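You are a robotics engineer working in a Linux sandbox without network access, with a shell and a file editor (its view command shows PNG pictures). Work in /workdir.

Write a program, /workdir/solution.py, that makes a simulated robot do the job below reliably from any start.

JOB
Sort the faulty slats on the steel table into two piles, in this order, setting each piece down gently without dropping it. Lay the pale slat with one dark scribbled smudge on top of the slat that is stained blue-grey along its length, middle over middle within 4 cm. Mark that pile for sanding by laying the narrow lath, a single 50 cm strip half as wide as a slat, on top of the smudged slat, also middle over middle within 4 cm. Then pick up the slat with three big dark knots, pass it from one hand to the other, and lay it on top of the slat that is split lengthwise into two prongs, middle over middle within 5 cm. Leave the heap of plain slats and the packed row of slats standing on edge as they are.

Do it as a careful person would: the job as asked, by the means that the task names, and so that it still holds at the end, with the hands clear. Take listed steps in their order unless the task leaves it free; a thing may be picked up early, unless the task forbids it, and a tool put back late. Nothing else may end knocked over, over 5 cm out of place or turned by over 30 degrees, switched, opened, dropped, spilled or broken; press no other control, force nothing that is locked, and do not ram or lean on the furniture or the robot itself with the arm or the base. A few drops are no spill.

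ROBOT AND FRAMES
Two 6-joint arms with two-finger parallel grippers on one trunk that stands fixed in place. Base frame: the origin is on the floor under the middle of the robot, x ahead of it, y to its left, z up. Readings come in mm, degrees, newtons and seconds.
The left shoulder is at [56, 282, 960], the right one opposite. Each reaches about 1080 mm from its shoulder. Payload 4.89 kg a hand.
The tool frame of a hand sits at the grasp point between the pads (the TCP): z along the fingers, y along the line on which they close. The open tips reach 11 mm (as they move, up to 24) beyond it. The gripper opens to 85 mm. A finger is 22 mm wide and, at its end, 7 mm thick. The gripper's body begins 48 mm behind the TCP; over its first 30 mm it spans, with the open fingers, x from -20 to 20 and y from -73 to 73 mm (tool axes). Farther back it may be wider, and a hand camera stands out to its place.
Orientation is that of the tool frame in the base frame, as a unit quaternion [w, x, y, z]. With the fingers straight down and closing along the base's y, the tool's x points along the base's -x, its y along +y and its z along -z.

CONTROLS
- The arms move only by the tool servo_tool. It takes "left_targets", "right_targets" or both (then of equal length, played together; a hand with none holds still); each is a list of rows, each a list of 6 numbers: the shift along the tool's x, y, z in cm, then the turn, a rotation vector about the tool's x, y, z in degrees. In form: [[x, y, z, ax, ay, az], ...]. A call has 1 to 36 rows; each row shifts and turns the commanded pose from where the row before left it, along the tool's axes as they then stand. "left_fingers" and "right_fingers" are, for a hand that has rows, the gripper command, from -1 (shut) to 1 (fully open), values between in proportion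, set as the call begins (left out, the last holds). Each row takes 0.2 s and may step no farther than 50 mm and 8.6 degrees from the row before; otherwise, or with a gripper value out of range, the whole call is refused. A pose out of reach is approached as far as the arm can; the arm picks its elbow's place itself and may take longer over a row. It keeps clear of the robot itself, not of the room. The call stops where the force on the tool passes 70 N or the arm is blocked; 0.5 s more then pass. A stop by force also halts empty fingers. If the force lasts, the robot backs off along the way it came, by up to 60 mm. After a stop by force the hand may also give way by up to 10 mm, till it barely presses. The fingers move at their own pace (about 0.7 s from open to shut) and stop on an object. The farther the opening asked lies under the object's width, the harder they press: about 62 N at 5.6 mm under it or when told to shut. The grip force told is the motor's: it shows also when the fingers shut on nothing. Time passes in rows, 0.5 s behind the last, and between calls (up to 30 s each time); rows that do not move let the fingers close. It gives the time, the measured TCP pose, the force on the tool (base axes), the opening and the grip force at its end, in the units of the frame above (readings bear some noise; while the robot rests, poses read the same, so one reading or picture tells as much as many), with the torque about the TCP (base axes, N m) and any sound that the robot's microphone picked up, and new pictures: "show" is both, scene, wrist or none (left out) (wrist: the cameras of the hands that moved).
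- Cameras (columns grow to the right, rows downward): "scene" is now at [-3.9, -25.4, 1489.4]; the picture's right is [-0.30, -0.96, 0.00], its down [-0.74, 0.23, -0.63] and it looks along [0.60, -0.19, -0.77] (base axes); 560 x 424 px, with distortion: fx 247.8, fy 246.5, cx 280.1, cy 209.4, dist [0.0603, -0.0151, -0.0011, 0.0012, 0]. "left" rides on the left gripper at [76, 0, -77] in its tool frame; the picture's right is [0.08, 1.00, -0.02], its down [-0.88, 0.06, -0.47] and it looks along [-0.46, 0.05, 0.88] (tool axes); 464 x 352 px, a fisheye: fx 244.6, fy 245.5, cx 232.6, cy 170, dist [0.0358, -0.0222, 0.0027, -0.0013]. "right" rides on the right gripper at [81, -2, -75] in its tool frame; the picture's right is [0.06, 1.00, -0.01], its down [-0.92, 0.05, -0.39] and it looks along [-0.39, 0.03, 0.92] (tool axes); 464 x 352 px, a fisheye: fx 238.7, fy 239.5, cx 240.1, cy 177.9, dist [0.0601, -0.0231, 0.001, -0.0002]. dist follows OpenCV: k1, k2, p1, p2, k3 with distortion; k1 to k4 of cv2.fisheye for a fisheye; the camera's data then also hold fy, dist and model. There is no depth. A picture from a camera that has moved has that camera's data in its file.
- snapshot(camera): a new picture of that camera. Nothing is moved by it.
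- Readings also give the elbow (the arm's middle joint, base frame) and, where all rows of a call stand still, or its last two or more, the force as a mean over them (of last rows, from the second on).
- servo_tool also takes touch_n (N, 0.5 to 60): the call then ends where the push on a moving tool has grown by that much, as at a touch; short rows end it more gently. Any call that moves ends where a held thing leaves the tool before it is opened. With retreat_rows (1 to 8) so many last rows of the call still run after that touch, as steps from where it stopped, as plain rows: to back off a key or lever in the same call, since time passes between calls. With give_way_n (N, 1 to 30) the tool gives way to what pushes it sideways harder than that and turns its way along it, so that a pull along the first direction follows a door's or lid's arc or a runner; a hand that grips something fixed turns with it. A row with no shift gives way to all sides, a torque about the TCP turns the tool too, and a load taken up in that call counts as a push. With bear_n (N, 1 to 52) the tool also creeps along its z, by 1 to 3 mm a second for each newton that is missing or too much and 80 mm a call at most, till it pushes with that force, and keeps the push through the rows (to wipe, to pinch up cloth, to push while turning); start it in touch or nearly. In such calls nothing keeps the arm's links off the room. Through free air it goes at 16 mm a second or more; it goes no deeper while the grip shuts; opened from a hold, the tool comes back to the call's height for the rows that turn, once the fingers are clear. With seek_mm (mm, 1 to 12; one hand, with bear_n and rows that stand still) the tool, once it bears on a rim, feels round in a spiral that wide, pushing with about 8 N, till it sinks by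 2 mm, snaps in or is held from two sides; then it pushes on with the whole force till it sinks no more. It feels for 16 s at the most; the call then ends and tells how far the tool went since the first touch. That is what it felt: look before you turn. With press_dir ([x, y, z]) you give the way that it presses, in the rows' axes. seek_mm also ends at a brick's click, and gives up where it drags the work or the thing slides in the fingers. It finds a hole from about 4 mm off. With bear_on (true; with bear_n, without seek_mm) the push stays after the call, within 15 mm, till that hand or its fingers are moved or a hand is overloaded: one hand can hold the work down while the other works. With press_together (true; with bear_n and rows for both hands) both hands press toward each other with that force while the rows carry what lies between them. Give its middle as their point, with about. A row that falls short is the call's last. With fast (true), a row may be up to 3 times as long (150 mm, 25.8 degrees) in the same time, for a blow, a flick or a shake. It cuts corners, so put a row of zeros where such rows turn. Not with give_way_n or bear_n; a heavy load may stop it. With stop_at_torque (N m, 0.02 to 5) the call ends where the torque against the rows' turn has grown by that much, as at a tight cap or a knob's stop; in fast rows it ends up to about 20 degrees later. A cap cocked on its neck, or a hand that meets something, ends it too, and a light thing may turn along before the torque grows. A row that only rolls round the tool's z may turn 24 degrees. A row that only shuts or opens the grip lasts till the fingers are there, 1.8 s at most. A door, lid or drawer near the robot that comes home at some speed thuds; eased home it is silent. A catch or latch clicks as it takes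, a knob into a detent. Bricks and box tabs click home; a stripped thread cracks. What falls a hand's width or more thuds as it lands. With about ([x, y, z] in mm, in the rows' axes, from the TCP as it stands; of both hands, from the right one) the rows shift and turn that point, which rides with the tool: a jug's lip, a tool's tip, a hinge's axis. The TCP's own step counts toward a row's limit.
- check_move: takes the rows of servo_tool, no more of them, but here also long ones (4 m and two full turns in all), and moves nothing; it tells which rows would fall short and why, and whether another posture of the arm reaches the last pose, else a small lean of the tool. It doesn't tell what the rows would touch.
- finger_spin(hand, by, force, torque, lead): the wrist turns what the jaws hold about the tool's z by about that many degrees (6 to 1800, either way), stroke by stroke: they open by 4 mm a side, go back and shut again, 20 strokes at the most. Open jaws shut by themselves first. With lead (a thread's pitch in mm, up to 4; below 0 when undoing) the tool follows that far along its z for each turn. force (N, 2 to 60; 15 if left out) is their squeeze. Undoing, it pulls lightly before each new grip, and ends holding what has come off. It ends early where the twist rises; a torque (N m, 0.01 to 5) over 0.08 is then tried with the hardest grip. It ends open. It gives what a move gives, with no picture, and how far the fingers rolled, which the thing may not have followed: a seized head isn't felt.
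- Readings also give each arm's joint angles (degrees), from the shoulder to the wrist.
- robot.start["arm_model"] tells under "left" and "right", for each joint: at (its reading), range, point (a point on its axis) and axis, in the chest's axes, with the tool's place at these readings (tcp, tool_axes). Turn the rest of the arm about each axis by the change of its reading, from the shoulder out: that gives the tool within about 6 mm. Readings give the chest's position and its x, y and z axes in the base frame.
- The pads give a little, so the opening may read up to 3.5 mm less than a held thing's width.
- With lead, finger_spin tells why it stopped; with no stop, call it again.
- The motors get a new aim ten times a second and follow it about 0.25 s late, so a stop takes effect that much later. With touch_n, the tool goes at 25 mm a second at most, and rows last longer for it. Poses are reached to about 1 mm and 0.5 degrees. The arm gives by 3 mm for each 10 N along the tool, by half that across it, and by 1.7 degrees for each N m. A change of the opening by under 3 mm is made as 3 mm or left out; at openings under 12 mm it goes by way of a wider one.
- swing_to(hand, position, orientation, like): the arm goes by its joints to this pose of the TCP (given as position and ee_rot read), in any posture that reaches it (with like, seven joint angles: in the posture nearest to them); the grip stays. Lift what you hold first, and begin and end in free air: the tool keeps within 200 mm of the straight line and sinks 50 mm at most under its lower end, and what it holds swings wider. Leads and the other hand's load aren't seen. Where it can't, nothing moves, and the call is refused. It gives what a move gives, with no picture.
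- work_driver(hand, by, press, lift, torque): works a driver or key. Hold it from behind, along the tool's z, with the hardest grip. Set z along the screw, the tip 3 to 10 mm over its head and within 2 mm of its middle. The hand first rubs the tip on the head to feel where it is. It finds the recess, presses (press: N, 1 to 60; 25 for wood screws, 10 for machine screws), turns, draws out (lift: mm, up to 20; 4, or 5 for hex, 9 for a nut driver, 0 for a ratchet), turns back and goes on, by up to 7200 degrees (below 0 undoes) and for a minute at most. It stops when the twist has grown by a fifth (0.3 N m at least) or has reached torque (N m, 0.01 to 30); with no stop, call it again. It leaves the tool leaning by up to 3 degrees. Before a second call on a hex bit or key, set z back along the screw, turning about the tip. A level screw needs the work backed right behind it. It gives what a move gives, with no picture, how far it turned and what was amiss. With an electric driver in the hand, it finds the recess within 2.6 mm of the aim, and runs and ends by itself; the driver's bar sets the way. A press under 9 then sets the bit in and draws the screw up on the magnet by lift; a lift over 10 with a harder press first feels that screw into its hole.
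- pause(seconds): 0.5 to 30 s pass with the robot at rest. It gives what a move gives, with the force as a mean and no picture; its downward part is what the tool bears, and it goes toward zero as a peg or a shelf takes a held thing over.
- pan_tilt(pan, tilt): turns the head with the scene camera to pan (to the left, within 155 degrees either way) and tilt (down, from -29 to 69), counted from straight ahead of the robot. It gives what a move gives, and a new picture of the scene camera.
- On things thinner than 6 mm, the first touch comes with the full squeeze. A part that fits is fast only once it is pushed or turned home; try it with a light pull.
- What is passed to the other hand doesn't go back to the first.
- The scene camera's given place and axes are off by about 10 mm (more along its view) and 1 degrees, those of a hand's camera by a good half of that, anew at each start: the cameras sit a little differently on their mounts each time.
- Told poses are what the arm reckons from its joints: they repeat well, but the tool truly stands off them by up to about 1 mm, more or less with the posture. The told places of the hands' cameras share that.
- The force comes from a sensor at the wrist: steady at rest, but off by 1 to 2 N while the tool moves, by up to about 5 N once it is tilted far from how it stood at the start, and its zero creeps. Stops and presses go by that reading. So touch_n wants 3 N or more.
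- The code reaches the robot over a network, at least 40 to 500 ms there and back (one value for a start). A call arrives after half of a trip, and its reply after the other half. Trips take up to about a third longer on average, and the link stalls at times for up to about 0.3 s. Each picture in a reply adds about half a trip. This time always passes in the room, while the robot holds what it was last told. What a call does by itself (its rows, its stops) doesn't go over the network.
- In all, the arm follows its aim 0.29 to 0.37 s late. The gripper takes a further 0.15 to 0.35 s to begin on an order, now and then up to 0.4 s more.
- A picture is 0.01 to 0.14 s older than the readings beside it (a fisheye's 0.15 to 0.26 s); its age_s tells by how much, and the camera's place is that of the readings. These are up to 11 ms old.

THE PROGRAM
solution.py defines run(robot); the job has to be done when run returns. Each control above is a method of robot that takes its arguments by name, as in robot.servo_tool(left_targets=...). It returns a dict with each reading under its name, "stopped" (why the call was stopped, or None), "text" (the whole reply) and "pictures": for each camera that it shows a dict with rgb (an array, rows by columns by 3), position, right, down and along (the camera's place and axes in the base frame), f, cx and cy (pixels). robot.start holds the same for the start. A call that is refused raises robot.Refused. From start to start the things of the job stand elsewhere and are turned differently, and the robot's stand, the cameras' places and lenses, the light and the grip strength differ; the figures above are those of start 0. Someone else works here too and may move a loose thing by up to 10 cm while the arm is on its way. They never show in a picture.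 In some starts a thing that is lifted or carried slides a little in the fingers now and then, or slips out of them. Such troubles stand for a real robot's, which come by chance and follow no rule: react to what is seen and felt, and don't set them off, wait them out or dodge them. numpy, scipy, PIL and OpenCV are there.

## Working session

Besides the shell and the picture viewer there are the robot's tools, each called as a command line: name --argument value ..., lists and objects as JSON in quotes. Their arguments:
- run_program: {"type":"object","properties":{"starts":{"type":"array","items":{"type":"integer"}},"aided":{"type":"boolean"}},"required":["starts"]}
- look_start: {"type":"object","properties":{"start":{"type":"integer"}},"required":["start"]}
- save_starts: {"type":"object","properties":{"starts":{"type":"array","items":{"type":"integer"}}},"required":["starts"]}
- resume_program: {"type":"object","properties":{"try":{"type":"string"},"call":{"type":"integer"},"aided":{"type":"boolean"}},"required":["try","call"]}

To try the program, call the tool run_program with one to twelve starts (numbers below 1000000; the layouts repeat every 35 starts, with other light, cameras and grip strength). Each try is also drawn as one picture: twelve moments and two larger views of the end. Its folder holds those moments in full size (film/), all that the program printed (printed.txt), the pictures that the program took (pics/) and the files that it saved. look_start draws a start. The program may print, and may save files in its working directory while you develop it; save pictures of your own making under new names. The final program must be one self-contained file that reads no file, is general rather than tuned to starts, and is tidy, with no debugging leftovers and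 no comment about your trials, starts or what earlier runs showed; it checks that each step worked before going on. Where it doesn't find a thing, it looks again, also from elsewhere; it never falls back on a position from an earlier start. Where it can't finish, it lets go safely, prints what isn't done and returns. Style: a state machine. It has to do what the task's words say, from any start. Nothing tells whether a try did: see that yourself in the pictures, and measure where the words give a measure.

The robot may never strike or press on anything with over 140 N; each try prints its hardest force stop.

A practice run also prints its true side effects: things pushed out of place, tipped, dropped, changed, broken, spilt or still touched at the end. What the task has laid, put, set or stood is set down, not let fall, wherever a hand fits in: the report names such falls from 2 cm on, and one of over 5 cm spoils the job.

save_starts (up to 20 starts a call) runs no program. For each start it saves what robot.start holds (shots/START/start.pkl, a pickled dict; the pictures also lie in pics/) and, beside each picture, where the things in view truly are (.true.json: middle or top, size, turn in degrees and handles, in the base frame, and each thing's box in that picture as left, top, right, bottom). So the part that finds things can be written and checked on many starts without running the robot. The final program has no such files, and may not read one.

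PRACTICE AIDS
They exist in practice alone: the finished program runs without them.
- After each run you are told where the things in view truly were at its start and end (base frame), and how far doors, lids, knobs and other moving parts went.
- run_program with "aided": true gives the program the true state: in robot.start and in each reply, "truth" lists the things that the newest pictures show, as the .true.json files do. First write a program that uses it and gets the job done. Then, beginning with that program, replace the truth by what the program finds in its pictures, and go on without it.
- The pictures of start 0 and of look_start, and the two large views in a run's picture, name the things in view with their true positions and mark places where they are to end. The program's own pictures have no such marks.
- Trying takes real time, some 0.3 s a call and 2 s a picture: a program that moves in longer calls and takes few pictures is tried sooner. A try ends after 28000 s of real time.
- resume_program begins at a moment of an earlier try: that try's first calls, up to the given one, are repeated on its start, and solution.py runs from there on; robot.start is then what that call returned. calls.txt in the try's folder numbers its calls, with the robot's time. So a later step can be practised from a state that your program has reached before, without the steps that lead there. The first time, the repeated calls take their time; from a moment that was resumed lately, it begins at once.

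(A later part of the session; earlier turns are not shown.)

View /workdir/dev/end_lath.png

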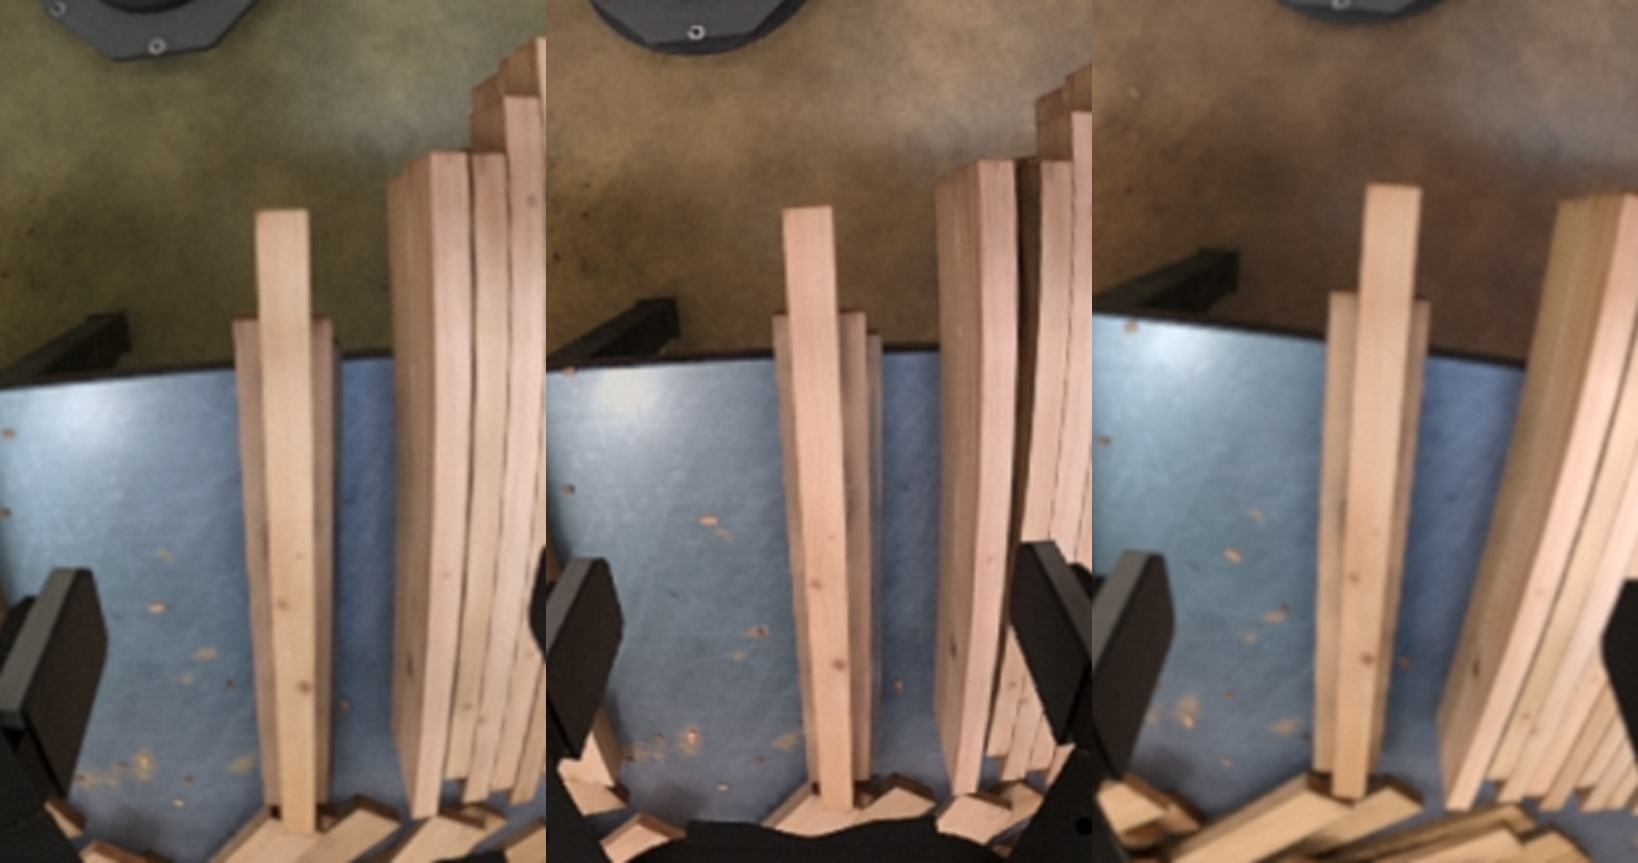

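run_program --starts '[20,21,22,23,24,27,31,34,1023,52417,333347,870012]'

```text
start 20: the program ran to its end; ended at 213 s after 98 calls; force stops 0; side effects: none; picture: runs/015_start20/film.png
truly, at the start (base frame, mm): grubby slat middle [852.0, 8.0, 789.0], turned -4.0 degrees; blue-stained slat middle [844.0, 102.0, 787.0], turned -2.0 degrees; narrow lath middle [818.0, -73.0, 788.0], turned -6.0 degrees; slat with big knots middle [831.0, -241.0, 787.0], turned -4.0 degrees; split slat middle [822.0, -155.0, 787.0], turned -4.0 degrees; stacked slat middle [759.0, 224.0, 856.0], turned -6.0 degrees; stacked slat middle [749.0, 265.0, 855.0], turned -6.0 degrees; stacked slat middle [766.0, 243.0, 855.0], turned -6.0 degrees; stacked slat middle [781.0, 202.0, 855.0], turned -6.0 degrees; stacked slat middle [778.0, 282.0, 855.0], turned -6.0 degrees; stacked slat middle [765.0, 303.0, 855.0], turned -6.0 degrees; stacked slat middle [784.0, 202.0, 803.0], turned -6.0 degrees; stacked slat middle [766.0, 263.0, 803.0], turned -6.0 degrees; stacked slat middle [784.0, 241.0, 803.0], turned -6.0 degrees; stacked slat middle [793.0, 220.0, 803.0], turned -6.0 degrees; stacked slat middle [777.0, 322.0, 855.0], turned -6.0 degrees
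truly, at the end (base frame, mm): grubby slat middle [825.0, 101.0, 807.0], turned -2.0 degrees; blue-stained slat middle [844.0, 102.0, 787.0], turned -2.0 degrees; narrow lath middle [804.0, 102.0, 825.0], turned -2.0 degrees; slat with big knots middle [810.0, -156.0, 807.0], turned 175.0 degrees; split slat middle [822.0, -155.0, 787.0], turned -4.0 degrees; short wide slat middle [734.0, 554.0, 890.0], turned 7.0 degrees; short wooden slat middle [722.0, 608.0, 903.0], turned 7.0 degrees; stacked slat middle [779.0, 361.0, 855.0], turned -6.0 degrees; stacked slat middle [781.0, 341.0, 855.0], turned -6.0 degrees; stacked slat middle [765.0, 303.0, 855.0], turned -6.0 degrees; stacked slat middle [777.0, 322.0, 855.0], turned -6.0 degrees; stacked slat middle [797.0, 458.0, 854.0], turned -6.0 degrees; stacked slat middle [749.0, 265.0, 855.0], turned -6.0 degrees; stacked slat middle [808.0, 417.0, 855.0], turned -6.0 degrees; stacked slat middle [808.0, 397.0, 855.0], turned -6.0 degrees; stacked slat middle [805.0, 477.0, 854.0], turned -6.0 degrees
Done: the smudged slat on the blue-stained slat.
Done: the lath on the smudged slat.
Done: the slat with three knots on the split slat.

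start 21: the program ran to its end; ended at 217 s after 98 calls; force stops 0; side effects: none; picture: runs/015_start21/film.png
truly, at the start (base frame, mm): grubby slat middle [863.0, 173.0, 791.0], turned 5.0 degrees; blue-stained slat middle [866.0, 260.0, 788.0], turned 9.0 degrees; narrow lath middle [866.0, 81.0, 789.0], turned 7.0 degrees; slat with big knots middle [900.0, -87.0, 788.0], turned 8.0 degrees; split slat middle [885.0, -4.0, 788.0], turned 6.0 degrees; stacked slat middle [742.0, 359.0, 857.0], turned 7.0 degrees; stacked slat middle [744.0, 379.0, 857.0], turned 7.0 degrees; stacked slat middle [723.0, 396.0, 856.0], turned 7.0 degrees; stacked slat middle [769.0, 343.0, 856.0], turned 7.0 degrees; stacked slat middle [747.0, 420.0, 857.0], turned 7.0 degrees; stacked slat middle [730.0, 437.0, 857.0], turned 7.0 degrees; stacked slat middle [737.0, 458.0, 857.0], turned 7.0 degrees; stacked slat middle [771.0, 343.0, 804.0], turned 7.0 degrees; stacked slat middle [740.0, 398.0, 804.0], turned 7.0 degrees; stacked slat middle [763.0, 381.0, 804.0], turned 7.0 degrees; stacked slat middle [776.0, 363.0, 804.0], turned 7.0 degrees
truly, at the end (base frame, mm): grubby slat middle [846.0, 257.0, 808.0], turned 9.0 degrees; blue-stained slat middle [866.0, 260.0, 788.0], turned 9.0 degrees; narrow lath middle [824.0, 257.0, 827.0], turned 9.0 degrees; slat with big knots middle [868.0, -6.0, 808.0], turned -174.0 degrees; split slat middle [885.0, -4.0, 788.0], turned 6.0 degrees; stacked slat middle [723.0, 396.0, 856.0], turned 7.0 degrees; stacked slat middle [730.0, 437.0, 857.0], turned 7.0 degrees; stacked slat middle [737.0, 458.0, 857.0], turned 7.0 degrees; stacked slat middle [737.0, 478.0, 857.0], turned 7.0 degrees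; stacked slat middle [731.0, 497.0, 857.0], turned 7.0 degrees; stacked slat middle [747.0, 420.0, 857.0], turned 7.0 degrees; stacked slat middle [744.0, 379.0, 857.0], turned 7.0 degrees; stacked slat middle [742.0, 359.0, 857.0], turned 7.0 degrees; stacked slat middle [769.0, 343.0, 856.0], turned 7.0 degrees; stacked slat middle [751.0, 538.0, 857.0], turned 7.0 degrees; stacked slat middle [766.0, 520.0, 856.0], turned 7.0 degrees
Done: the smudged slat on the blue-stained slat.
Done: the lath on the smudged slat.
Done: the slat with three knots on the split slat.

start 22: the program ran to its end; ended at 195 s after 97 calls; force stops 0; side effects: none; picture: runs/015_start22/film.png
truly, at the start (base frame, mm): grubby slat middle [815.0, 116.0, 790.0], turned 3.0 degrees; blue-stained slat middle [812.0, 207.0, 788.0], turned 4.0 degrees; narrow lath middle [802.0, 25.0, 789.0], turned 2.0 degrees; slat with big knots middle [822.0, -142.0, 788.0], turned 5.0 degrees; split slat middle [817.0, -49.0, 789.0], turned 0.0 degrees; stacked slat middle [702.0, 311.0, 857.0], turned 2.0 degrees; stacked slat middle [686.0, 350.0, 856.0], turned 2.0 degrees; stacked slat middle [706.0, 330.0, 856.0], turned 2.0 degrees; stacked slat middle [727.0, 293.0, 856.0], turned 2.0 degrees; stacked slat middle [697.0, 390.0, 856.0], turned 2.0 degrees; stacked slat middle [713.0, 371.0, 856.0], turned 2.0 degrees; stacked slat middle [706.0, 410.0, 856.0], turned 2.0 degrees; stacked slat middle [707.0, 430.0, 857.0], turned 2.0 degrees; stacked slat middle [704.0, 351.0, 804.0], turned 2.0 degrees; stacked slat middle [730.0, 293.0, 804.0], turned 2.0 degrees; stacked slat middle [725.0, 331.0, 804.0], turned 2.0 degrees
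truly, at the end (base frame, mm): grubby slat middle [794.0, 200.0, 808.0], turned 4.0 degrees; blue-stained slat middle [812.0, 207.0, 788.0], turned 4.0 degrees; narrow lath middle [773.0, 195.0, 826.0], turned 3.0 degrees; slat with big knots middle [802.0, -53.0, 809.0], turned 179.0 degrees; split slat middle [817.0, -50.0, 789.0], turned 0.0 degrees; stacked slat middle [697.0, 390.0, 856.0], turned 2.0 degrees; stacked slat middle [686.0, 350.0, 856.0], turned 2.0 degrees; stacked slat middle [703.0, 449.0, 857.0], turned 2.0 degrees; stacked slat middle [706.0, 410.0, 856.0], turned 2.0 degrees; stacked slat middle [707.0, 430.0, 857.0], turned 2.0 degrees; stacked slat middle [713.0, 371.0, 856.0], turned 2.0 degrees; stacked slat middle [706.0, 330.0, 856.0], turned 2.0 degrees; stacked slat middle [702.0, 311.0, 857.0], turned 2.0 degrees; stacked slat middle [727.0, 489.0, 856.0], turned 2.0 degrees; stacked slat middle [723.0, 509.0, 856.0], turned 2.0 degrees; stacked slat middle [740.0, 469.0, 855.0], turned 2.0 degrees
Done: the smudged slat on the blue-stained slat.
Done: the lath on the smudged slat.
Done: the slat with three knots on the split slat.

start 23: the program ran to its end; ended at 188 s after 98 calls; force stops 0; side effects: none; picture: runs/015_start23/film.png
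truly, at the start (base frame, mm): grubby slat middle [830.0, 29.0, 800.0], turned -3.0 degrees; blue-stained slat middle [848.0, 107.0, 798.0], turned -1.0 degrees; narrow lath middle [816.0, -63.0, 799.0], turned -3.0 degrees; slat with big knots middle [818.0, -235.0, 798.0], turned 3.0 degrees; split slat middle [822.0, -141.0, 799.0], turned -1.0 degrees; stacked slat middle [743.0, 231.0, 867.0], turned -3.0 degrees; stacked slat middle [748.0, 250.0, 866.0], turned -3.0 degrees; stacked slat middle [766.0, 211.0, 866.0], turned -3.0 degrees; stacked slat middle [730.0, 271.0, 866.0], turned -3.0 degrees; stacked slat middle [758.0, 290.0, 866.0], turned -3.0 degrees; stacked slat middle [744.0, 310.0, 866.0], turned -3.0 degrees; stacked slat middle [755.0, 329.0, 867.0], turned -3.0 degrees; stacked slat middle [768.0, 210.0, 814.0], turned -3.0 degrees; stacked slat middle [748.0, 270.0, 814.0], turned -3.0 degrees; stacked slat middle [766.0, 249.0, 814.0], turned -3.0 degrees; stacked slat middle [776.0, 229.0, 814.0], turned -3.0 degrees
truly, at the end (base frame, mm): grubby slat middle [830.0, 104.0, 818.0], turned -2.0 degrees; blue-stained slat middle [848.0, 107.0, 798.0], turned -1.0 degrees; narrow lath middle [809.0, 102.0, 839.0], turned -2.0 degrees; slat with big knots middle [805.0, -142.0, 819.0], turned 179.0 degrees; split slat middle [822.0, -141.0, 799.0], turned -1.0 degrees; short wide slat middle [701.0, 560.0, 902.0], turned 10.0 degrees; short wooden slat middle [686.0, 613.0, 915.0], turned 10.0 degrees; stacked slat middle [756.0, 369.0, 867.0], turned -3.0 degrees; stacked slat middle [758.0, 349.0, 867.0], turned -3.0 degrees; stacked slat middle [768.0, 467.0, 866.0], turned -3.0 degrees; stacked slat middle [744.0, 310.0, 866.0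], turned -3.0 degrees; stacked slat middle [755.0, 329.0, 867.0], turned -3.0 degrees; stacked slat middle [781.0, 426.0, 866.0], turned -3.0 degrees; stacked slat middle [783.0, 406.0, 866.0], turned -3.0 degrees; stacked slat middle [776.0, 486.0, 866.0], turned -3.0 degrees; stacked slat middle [730.0, 271.0, 866.0], turned -3.0 degrees
Done: the smudged slat on the blue-stained slat.
Done: the lath on the smudged slat.
Done: the slat with three knots on the split slat.

start 24: the program ran to its end; ended at 176 s after 98 calls; force stops 0; side effects: none; picture: runs/015_start24/film.png
truly, at the start (base frame, mm): grubby slat middle [824.0, 130.0, 784.0], turned 3.0 degrees; blue-stained slat middle [823.0, 225.0, 782.0], turned 2.0 degrees; narrow lath middle [820.0, 38.0, 783.0], turned 4.0 degrees; slat with big knots middle [848.0, -133.0, 782.0], turned 3.0 degrees; split slat middle [839.0, -49.0, 782.0], turned 1.0 degrees; stacked slat middle [694.0, 359.0, 850.0], turned 4.0 degrees; stacked slat middle [711.0, 321.0, 851.0], turned 4.0 degrees; stacked slat middle [714.0, 340.0, 850.0], turned 4.0 degrees; stacked slat middle [703.0, 399.0, 850.0], turned 4.0 degrees; stacked slat middle [720.0, 381.0, 850.0], turned 4.0 degrees; stacked slat middle [737.0, 303.0, 850.0], turned 4.0 degrees; stacked slat middle [712.0, 420.0, 850.0], turned 4.0 degrees; stacked slat middle [712.0, 440.0, 851.0], turned 4.0 degrees; stacked slat middle [708.0, 459.0, 850.0], turned 4.0 degrees; stacked slat middle [744.0, 480.0, 849.0], turned 4.0 degrees; stacked slat middle [711.0, 360.0, 798.0], turned 4.0 degrees
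truly, at the end (base frame, mm): grubby slat middle [805.0, 217.0, 802.0], turned 2.0 degrees; blue-stained slat middle [823.0, 225.0, 782.0], turned 2.0 degrees; narrow lath middle [784.0, 217.0, 820.0], turned 2.0 degrees; slat with big knots middle [822.0, -52.0, 802.0], turned -180.0 degrees; split slat middle [839.0, -49.0, 782.0], turned 1.0 degrees; stacked slat middle [703.0, 399.0, 850.0], turned 4.0 degrees; stacked slat middle [694.0, 359.0, 850.0], turned 4.0 degrees; stacked slat middle [712.0, 420.0, 850.0], turned 4.0 degrees; stacked slat middle [708.0, 459.0, 850.0], turned 4.0 degrees; stacked slat middle [712.0, 440.0, 851.0], turned 4.0 degrees; stacked slat middle [720.0, 381.0, 850.0], turned 4.0 degrees; stacked slat middle [714.0, 340.0, 850.0], turned 4.0 degrees; stacked slat middle [711.0, 321.0, 851.0], turned 4.0 degrees; stacked slat middle [730.0, 499.0, 850.0], turned 4.0 degrees; stacked slat middle [726.0, 519.0, 850.0], turned 4.0 degrees; stacked slat middle [744.0, 480.0, 849.0], turned 4.0 degrees
Done: the smudged slat on the blue-stained slat.
Done: the lath on the smudged slat.
Done: the slat with three knots on the split slat.

start 27: the program ran to its end; ended at 178 s after 98 calls; force stops 0; side effects: none; picture: runs/015_start27/film.png
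truly, at the start (base frame, mm): grubby slat middle [837.0, 0.0, 789.0], turned -6.0 degrees; blue-stained slat middle [846.0, 91.0, 787.0], turned -2.0 degrees; narrow lath middle [814.0, -81.0, 788.0], turned -6.0 degrees; slat with big knots middle [808.0, -255.0, 787.0], turned -8.0 degrees; split slat middle [814.0, -160.0, 788.0], turned -4.0 degrees; stacked slat middle [742.0, 251.0, 854.0], turned -6.0 degrees; stacked slat middle [753.0, 211.0, 855.0], turned -6.0 degrees; stacked slat middle [759.0, 229.0, 854.0], turned -6.0 degrees; stacked slat middle [758.0, 289.0, 854.0], turned -6.0 degrees; stacked slat middle [764.0, 186.0, 854.0], turned -5.0 degrees; stacked slat middle [771.0, 268.0, 854.0], turned -6.0 degrees; stacked slat middle [769.0, 307.0, 854.0], turned -6.0 degrees; stacked slat middle [773.0, 326.0, 855.0], turned -6.0 degrees; stacked slat middle [771.0, 346.0, 854.0], turned -6.0 degrees; stacked slat middle [760.0, 249.0, 802.0], turned -6.0 degrees; stacked slat middle [766.0, 186.0, 802.0], turned -5.0 degrees
truly, at the end (base frame, mm): grubby slat middle [827.0, 89.0, 806.0], turned -2.0 degrees; blue-stained slat middle [846.0, 91.0, 787.0], turned -2.0 degrees; narrow lath middle [806.0, 89.0, 825.0], turned -3.0 degrees; slat with big knots middle [807.0, -164.0, 808.0], turned 175.0 degrees; split slat middle [814.0, -160.0, 788.0], turned -4.0 degrees; short wide slat middle [725.0, 536.0, 889.0], turned 7.0 degrees; short wooden slat middle [713.0, 589.0, 902.0], turned 7.0 degrees; stacked slat middle [771.0, 346.0, 854.0], turned -6.0 degrees; stacked slat middle [788.0, 442.0, 853.0], turned -6.0 degrees; stacked slat middle [773.0, 326.0, 855.0], turned -6.0 degrees; stacked slat middle [758.0, 289.0, 854.0],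 turned -6.0 degrees; stacked slat middle [769.0, 307.0, 854.0], turned -6.0 degrees; stacked slat middle [796.0, 461.0, 853.0], turned -6.0 degrees; stacked slat middle [799.0, 402.0, 854.0], turned -6.0 degrees; stacked slat middle [799.0, 382.0, 854.0], turned -6.0 degrees; stacked slat middle [795.0, 480.0, 854.0], turned -6.0 degrees
Done: the smudged slat on the blue-stained slat.
Done: the lath on the smudged slat.
Done: the slat with three knots on the split slat.

start 31: the program ran to its end; ended at 180 s after 98 calls; force stops 0; side effects: none; picture: runs/015_start31/film.png
truly, at the start (base frame, mm): grubby slat middle [845.0, 137.0, 790.0], turned 4.0 degrees; blue-stained slat middle [840.0, 228.0, 788.0], turned 0.0 degrees; narrow lath middle [836.0, 38.0, 789.0], turned 4.0 degrees; slat with big knots middle [860.0, -144.0, 788.0], turned 4.0 degrees; split slat middle [861.0, -39.0, 789.0], turned 6.0 degrees; stacked slat middle [728.0, 321.0, 857.0], turned 4.0 degrees; stacked slat middle [711.0, 359.0, 856.0], turned 4.0 degrees; stacked slat middle [731.0, 340.0, 856.0], turned 4.0 degrees; stacked slat middle [753.0, 303.0, 856.0], turned 4.0 degrees; stacked slat middle [737.0, 381.0, 856.0], turned 4.0 degrees; stacked slat middle [720.0, 400.0, 856.0], turned 4.0 degrees; stacked slat middle [729.0, 420.0, 856.0], turned 4.0 degrees; stacked slat middle [756.0, 303.0, 804.0], turned 4.0 degrees; stacked slat middle [728.0, 360.0, 804.0], turned 4.0 degrees; stacked slat middle [750.0, 341.0, 804.0], turned 4.0 degrees; stacked slat middle [761.0, 323.0, 804.0], turned 4.0 degrees
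truly, at the end (base frame, mm): grubby slat middle [821.0, 219.0, 808.0], turned 0.0 degrees; blue-stained slat middle [840.0, 228.0, 788.0], turned 0.0 degrees; narrow lath middle [799.0, 222.0, 826.0], turned 0.0 degrees; slat with big knots middle [848.0, -40.0, 809.0], turned -174.0 degrees; split slat middle [861.0, -40.0, 789.0], turned 6.0 degrees; stacked slat middle [720.0, 400.0, 856.0], turned 4.0 degrees; stacked slat middle [711.0, 359.0, 856.0], turned 4.0 degrees; stacked slat middle [729.0, 420.0, 856.0], turned 4.0 degrees; stacked slat middle [725.0, 459.0, 856.0], turned 4.0 degrees; stacked slat middle [729.0, 440.0, 856.0], turned 4.0 degrees; stacked slat middle [737.0, 381.0, 856.0], turned 4.0 degrees; stacked slat middle [731.0, 340.0, 856.0], turned 4.0 degrees; stacked slat middle [728.0, 321.0, 857.0], turned 4.0 degrees; stacked slat middle [747.0, 499.0, 856.0], turned 4.0 degrees; short wide slat middle [647.0, 642.0, 891.0], turned 16.0 degrees; stacked slat middle [743.0, 519.0, 856.0], turned 4.0 degrees
Done: the smudged slat on the blue-stained slat.
Done: the lath on the smudged slat.
Done: the slat with three knots on the split slat.

start 34: the program ran to its end; ended at 183 s after 98 calls; force stops 0; side effects: none; picture: runs/015_start34/film.png
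truly, at the start (base frame, mm): grubby slat middle [860.0, 145.0, 789.0], turned 6.0 degrees; blue-stained slat middle [828.0, 239.0, 786.0], turned 8.0 degrees; narrow lath middle [833.0, 60.0, 787.0], turned 5.0 degrees; slat with big knots middle [857.0, -110.0, 786.0], turned 4.0 degrees; split slat middle [851.0, -15.0, 788.0], turned 3.0 degrees; stacked slat middle [701.0, 379.0, 854.0], turned 5.0 degrees; stacked slat middle [719.0, 341.0, 855.0], turned 5.0 degrees; stacked slat middle [722.0, 361.0, 855.0], turned 5.0 degrees; stacked slat middle [710.0, 420.0, 855.0], turned 5.0 degrees; stacked slat middle [727.0, 401.0, 855.0], turned 5.0 degrees; stacked slat middle [745.0, 324.0, 854.0], turned 5.0 degrees; stacked slat middle [718.0, 440.0, 855.0], turned 5.0 degrees; stacked slat middle [718.0, 460.0, 855.0], turned 5.0 degrees; stacked slat middle [713.0, 479.0, 855.0], turned 5.0 degrees; stacked slat middle [719.0, 381.0, 802.0], turned 5.0 degrees; stacked slat middle [741.0, 362.0, 802.0], turned 5.0 degrees
truly, at the end (base frame, mm): grubby slat middle [810.0, 238.0, 806.0], turned 8.0 degrees; blue-stained slat middle [828.0, 239.0, 786.0], turned 8.0 degrees; narrow lath middle [790.0, 237.0, 825.0], turned 8.0 degrees; slat with big knots middle [831.0, -17.0, 808.0], turned -178.0 degrees; split slat middle [852.0, -15.0, 788.0], turned 3.0 degrees; stacked slat middle [701.0, 379.0, 854.0], turned 5.0 degrees; stacked slat middle [710.0, 420.0, 855.0], turned 5.0 degrees; stacked slat middle [718.0, 440.0, 855.0], turned 5.0 degrees; stacked slat middle [718.0, 460.0, 855.0], turned 5.0 degrees; stacked slat middle [713.0, 479.0, 855.0], turned 5.0 degrees; stacked slat middle [727.0, 401.0, 855.0], turned 5.0 degrees; stacked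 slat middle [722.0, 361.0, 855.0], turned 5.0 degrees; stacked slat middle [719.0, 341.0, 855.0], turned 5.0 degrees; stacked slat middle [734.0, 520.0, 855.0], turned 5.0 degrees; stacked slat middle [749.0, 501.0, 854.0], turned 5.0 degrees; stacked slat middle [745.0, 324.0, 854.0], turned 5.0 degrees
Done: the smudged slat on the blue-stained slat.
Done: the lath on the smudged slat.
Done: the slat with three knots on the split slat.

start 1023: the program ran to its end; ended at 173 s after 98 calls; force stops 0; side effects: none; picture: runs/015_start1023/film.png
truly, at the start (base frame, mm): grubby slat middle [858.0, 103.0, 789.0], turned 3.0 degrees; blue-stained slat middle [862.0, 208.0, 787.0], turned 1.0 degrees; narrow lath middle [846.0, 24.0, 788.0], turned 2.0 degrees; slat with big knots middle [881.0, -147.0, 787.0], turned 6.0 degrees; split slat middle [864.0, -50.0, 788.0], turned 2.0 degrees; stacked slat middle [731.0, 349.0, 855.0], turned 2.0 degrees; stacked slat middle [750.0, 330.0, 855.0], turned 2.0 degrees; stacked slat middle [741.0, 389.0, 855.0], turned 2.0 degrees; stacked slat middle [757.0, 370.0, 855.0], turned 2.0 degrees; stacked slat middle [747.0, 310.0, 856.0], turned 2.0 degrees; stacked slat middle [750.0, 409.0, 855.0], turned 2.0 degrees; stacked slat middle [752.0, 429.0, 856.0], turned 2.0 degrees; stacked slat middle [771.0, 292.0, 855.0], turned 2.0 degrees; stacked slat middle [748.0, 449.0, 856.0], turned 2.0 degrees; stacked slat middle [784.0, 469.0, 854.0], turned 2.0 degrees; stacked slat middle [771.0, 488.0, 855.0], turned 2.0 degrees
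truly, at the end (base frame, mm): grubby slat middle [845.0, 203.0, 807.0], turned 1.0 degrees; blue-stained slat middle [862.0, 208.0, 787.0], turned 1.0 degrees; narrow lath middle [822.0, 202.0, 828.0], turned 1.0 degrees; slat with big knots middle [860.0, -53.0, 808.0], turned -179.0 degrees; split slat middle [864.0, -51.0, 788.0], turned 2.0 degrees; stacked slat middle [741.0, 389.0, 855.0], turned 2.0 degrees; stacked slat middle [731.0, 349.0, 855.0], turned 2.0 degrees; stacked slat middle [748.0, 449.0, 856.0], turned 2.0 degrees; stacked slat middle [750.0, 409.0, 855.0], turned 2.0 degrees; stacked slat middle [752.0, 429.0, 856.0], turned 2.0 degrees; stacked slat middle [757.0, 370.0, 855.0], turned 2.0 degrees; short wide slat middle [676.0, 634.0, 891.0], turned 15.0 degrees; stacked slat middle [750.0, 330.0, 855.0], turned 2.0 degrees; stacked slat middle [747.0, 310.0, 856.0], turned 2.0 degrees; stacked slat middle [771.0, 488.0, 855.0], turned 2.0 degrees; stacked slat middle [768.0, 508.0, 855.0], turned 2.0 degrees
Done: the smudged slat on the blue-stained slat.
Done: the lath on the smudged slat.
Done: the slat with three knots on the split slat.

start 52417: the program ran to its end; ended at 193 s after 97 calls; force stops 0; side effects: none; picture: runs/015_start52417/film.png
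truly, at the start (base frame, mm): grubby slat middle [815.0, 116.0, 790.0], turned 3.0 degrees; blue-stained slat middle [812.0, 208.0, 788.0], turned 4.0 degrees; narrow lath middle [802.0, 25.0, 789.0], turned 2.0 degrees; slat with big knots middle [822.0, -142.0, 788.0], turned 5.0 degrees; split slat middle [817.0, -49.0, 789.0], turned 0.0 degrees; stacked slat middle [686.0, 350.0, 856.0], turned 2.0 degrees; stacked slat middle [702.0, 311.0, 857.0], turned 2.0 degrees; stacked slat middle [706.0, 330.0, 856.0], turned 2.0 degrees; wooden slat middle [869.0, -342.0, 797.0], turned 21.0 degrees; stacked slat middle [697.0, 390.0, 856.0], turned 2.0 degrees; stacked slat middle [727.0, 293.0, 856.0], turned 2.0 degrees; stacked slat middle [713.0, 371.0, 856.0], turned 2.0 degrees; stacked slat middle [706.0, 410.0, 856.0], turned 2.0 degrees; stacked slat middle [707.0, 430.0, 857.0], turned 2.0 degrees; stacked slat middle [703.0, 449.0, 857.0], turned 2.0 degrees; stacked slat middle [704.0, 351.0, 804.0], turned 2.0 degrees
truly, at the end (base frame, mm): grubby slat middle [793.0, 201.0, 808.0], turned 3.0 degrees; blue-stained slat middle [812.0, 208.0, 788.0], turned 4.0 degrees; narrow lath middle [773.0, 197.0, 826.0], turned 3.0 degrees; slat with big knots middle [805.0, -53.0, 809.0], turned -180.0 degrees; split slat middle [817.0, -50.0, 789.0], turned 0.0 degrees; stacked slat middle [697.0, 390.0, 856.0], turned 2.0 degrees; stacked slat middle [686.0, 350.0, 856.0], turned 2.0 degrees; stacked slat middle [703.0, 449.0, 857.0], turned 2.0 degrees; stacked slat middle [706.0, 410.0, 856.0], turned 2.0 degrees; stacked slat middle [707.0, 430.0, 857.0], turned 2.0 degrees; stacked slat middle [713.0, 371.0, 856.0], turned 2.0 degrees; stacked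 slat middle [706.0, 330.0, 856.0], turned 2.0 degrees; stacked slat middle [702.0, 311.0, 857.0], turned 2.0 degrees; stacked slat middle [727.0, 489.0, 856.0], turned 2.0 degrees; stacked slat middle [723.0, 509.0, 856.0], turned 2.0 degrees; stacked slat middle [740.0, 470.0, 855.0], turned 2.0 degrees
Done: the smudged slat on the blue-stained slat.
Done: the lath on the smudged slat.
Done: the slat with three knots on the split slat.

start 333347: the program ran to its end; ended at 180 s after 98 calls; force stops 0; side effects: none; picture: runs/015_start333347/film.png
truly, at the start (base frame, mm): grubby slat middle [847.0, 78.0, 786.0], turned -5.0 degrees; blue-stained slat middle [844.0, 173.0, 783.0], turned 0.0 degrees; narrow lath middle [830.0, 1.0, 784.0], turned -2.0 degrees; slat with big knots middle [845.0, -186.0, 783.0], turned 2.0 degrees; split slat middle [834.0, -85.0, 785.0], turned 3.0 degrees; stacked slat middle [749.0, 292.0, 852.0], turned -2.0 degrees; stacked slat middle [736.0, 332.0, 851.0], turned -2.0 degrees; stacked slat middle [754.0, 311.0, 852.0], turned -2.0 degrees; stacked slat middle [773.0, 272.0, 851.0], turned -2.0 degrees; stacked slat middle [749.0, 371.0, 852.0], turned -2.0 degrees; stacked slat middle [763.0, 351.0, 852.0], turned -2.0 degrees; stacked slat middle [759.0, 391.0, 852.0], turned -2.0 degrees; stacked slat middle [753.0, 331.0, 799.0], turned -2.0 degrees; stacked slat middle [762.0, 410.0, 852.0], turned -2.0 degrees; stacked slat middle [775.0, 272.0, 799.0], turned -2.0 degrees; stacked slat middle [772.0, 310.0, 799.0], turned -2.0 degrees
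truly, at the end (base frame, mm): grubby slat middle [825.0, 173.0, 803.0], turned 0.0 degrees; blue-stained slat middle [844.0, 173.0, 783.0], turned 0.0 degrees; narrow lath middle [804.0, 174.0, 822.0], turned 0.0 degrees; slat with big knots middle [812.0, -89.0, 805.0], turned -178.0 degrees; split slat middle [835.0, -86.0, 785.0], turned 3.0 degrees; stacked slat middle [749.0, 371.0, 852.0], turned -2.0 degrees; stacked slat middle [736.0, 332.0, 851.0], turned -2.0 degrees; stacked slat middle [759.0, 430.0, 852.0], turned -2.0 degrees; stacked slat middle [759.0, 391.0, 852.0], turned -2.0 degrees; stacked slat middle [762.0, 410.0, 852.0], turned -2.0 degrees; short wide slat middle [699.0, 619.0, 887.0], turned 11.0 degrees; stacked slat middle [763.0, 351.0, 852.0], turned -2.0 degrees; stacked slat middle [754.0, 311.0, 852.0], turned -2.0 degrees; stacked slat middle [749.0, 292.0, 852.0], turned -2.0 degrees; stacked slat middle [785.0, 468.0, 852.0], turned -2.0 degrees; stacked slat middle [783.0, 488.0, 851.0], turned -2.0 degrees
Done: the smudged slat on the blue-stained slat.
Done: the lath on the smudged slat.
Done: the slat with three knots on the split slat.

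start 870012: the program ran to its end; ended at 180 s after 98 calls; force stops 0; side effects: none; picture: runs/015_start870012/film.png
truly, at the start (base frame, mm): grubby slat middle [833.0, 137.0, 783.0], turned 10.0 degrees; blue-stained slat middle [824.0, 224.0, 781.0], turned 10.0 degrees; narrow lath middle [826.0, 53.0, 782.0], turned 6.0 degrees; slat with big knots middle [842.0, -133.0, 781.0], turned -177.0 degrees; split slat middle [851.0, -31.0, 781.0], turned 7.0 degrees; stacked slat middle [687.0, 369.0, 849.0], turned 6.0 degrees; stacked slat middle [694.0, 409.0, 849.0], turned 6.0 degrees; stacked slat middle [708.0, 351.0, 849.0], turned 6.0 degrees; stacked slat middle [706.0, 331.0, 850.0], turned 6.0 degrees; stacked slat middle [712.0, 391.0, 849.0], turned 6.0 degrees; stacked slat middle [702.0, 430.0, 849.0], turned 6.0 degrees; stacked slat middle [702.0, 450.0, 850.0], turned 6.0 degrees; stacked slat middle [732.0, 314.0, 849.0], turned 6.0 degrees; stacked slat middle [697.0, 469.0, 850.0], turned 6.0 degrees; stacked slat middle [705.0, 370.0, 797.0], turned 6.0 degrees; stacked slat middle [727.0, 353.0, 797.0], turned 6.0 degrees
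truly, at the end (base frame, mm): grubby slat middle [806.0, 220.0, 801.0], turned 10.0 degrees; blue-stained slat middle [824.0, 224.0, 781.0], turned 10.0 degrees; narrow lath middle [785.0, 216.0, 819.0], turned 10.0 degrees; slat with big knots middle [838.0, -36.0, 801.0], turned 7.0 degrees; split slat middle [851.0, -31.0, 781.0], turned 7.0 degrees; stacked slat middle [694.0, 409.0, 849.0], turned 6.0 degrees; stacked slat middle [687.0, 369.0, 849.0], turned 6.0 degrees; stacked slat middle [702.0, 430.0, 849.0], turned 6.0 degrees; stacked slat middle [702.0, 450.0, 850.0], turned 6.0 degrees; stacked slat middle [697.0, 469.0, 850.0], turned 6.0 degrees; stacked slat middle [712.0, 391.0, 849.0], turned 6.0 degrees; stacked slat middle [708.0, 351.0, 849.0], turned 6.0 degrees; stacked slat middle [706.0, 331.0, 850.0], turned 6.0 degrees; stacked slat middle [717.0, 510.0, 849.0], turned 6.0 degrees; stacked slat middle [732.0, 492.0, 849.0], turned 6.0 degrees; stacked slat middle [712.0, 530.0, 849.0], turned 6.0 degrees
Done: the smudged slat on the blue-stained slat.
Done: the lath on the smudged slat.
Done: the slat with three knots on the split slat.
```

```bash
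cd /workdir && cmp solution.py runs/015_start20/solution.py && echo "same file"; python3 - <<'E'
import numpy as np
# true end middles: smudged, blue, lath, knotty, split
E={20:(825,101,844,102,804,102,810,-156,822,-155),21:(846,257,866,260,824,257,868,-6,885,-4),22:(794,200,812,207,773,195,802,-53,817,-50),
23:(830,104,848,107,809,102,805,-142,822,-141),24:(805,217,823,225,784,217,822,-52,839,-49),27:(827,89,846,91,806,89,807,-164,814,-160),
31:(821,219,840,228,799,222,848,-40,861,-40),34:(810,238,828,239,790,237,831,-17,852,-15),1023:(845,203,862,208,822,202,860,-53,864,-51),
52417:(793,201,812,208,773,197,805,-53,817,-50),333347:(825,173,844,173,804,174,812,-89,835,-86),870012:(806,220,824,224,785,216,838,-36,851,-31)}
for n,e in E.items():
    s,b,l,k,p=np.reshape(e,(5,2)); print(n,[round(float(np.hypot(*d))) for d in (s-b,l-s,k-p)])
E
```

```text
same file
20 [19, 21, 12]
21 [20, 22, 17]
22 [19, 22, 15]
23 [18, 21, 17]
24 [20, 21, 17]
27 [19, 21, 8]
31 [21, 22, 13]
34 [18, 20, 21]
1023 [18, 23, 4]
52417 [20, 20, 12]
333347 [19, 21, 23]
870012 [18, 21, 14]
```

View /workdir/runs/015_start23/film.png

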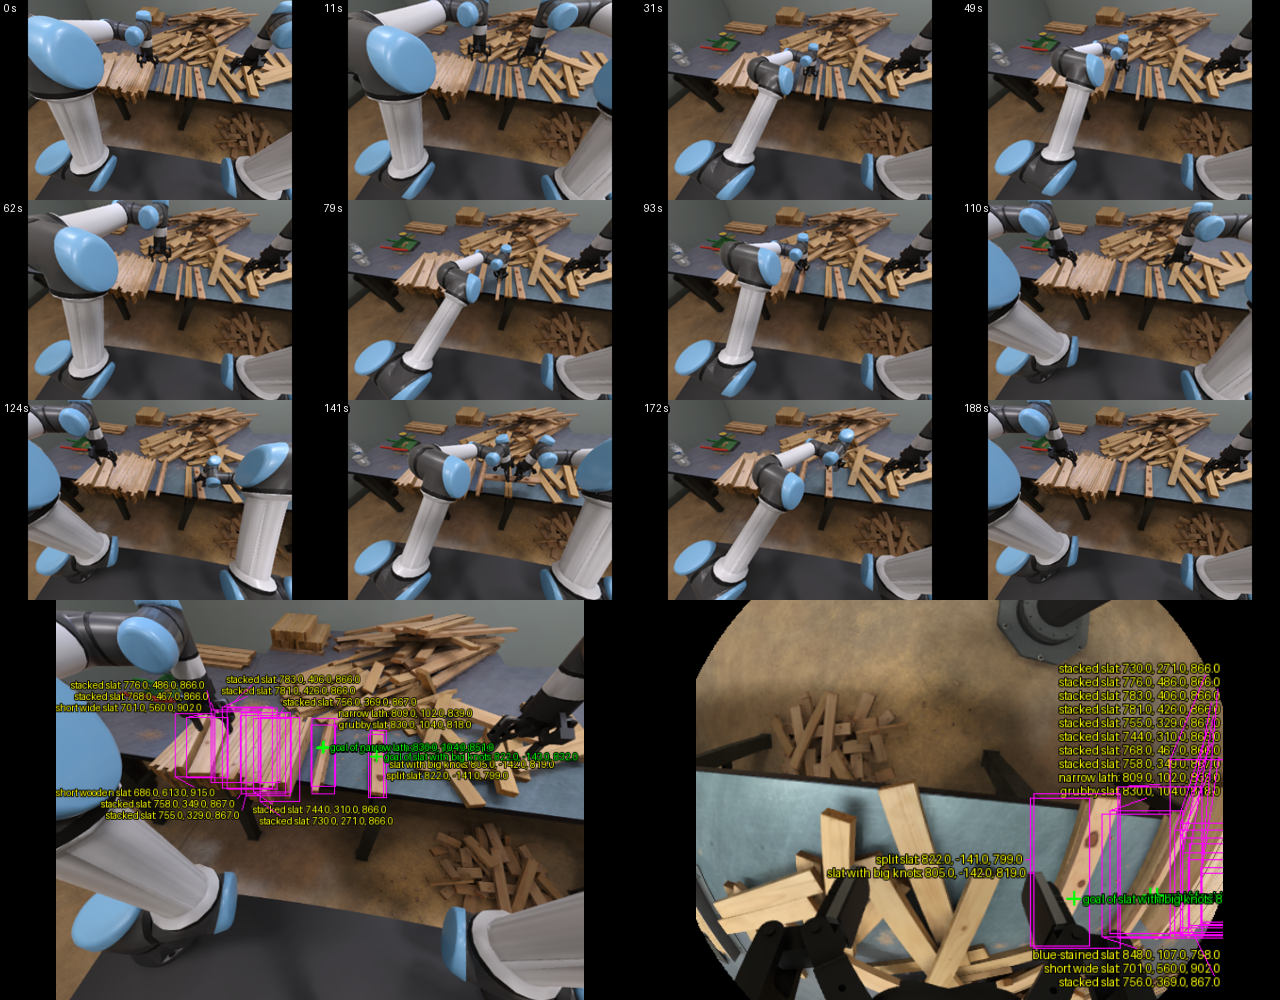

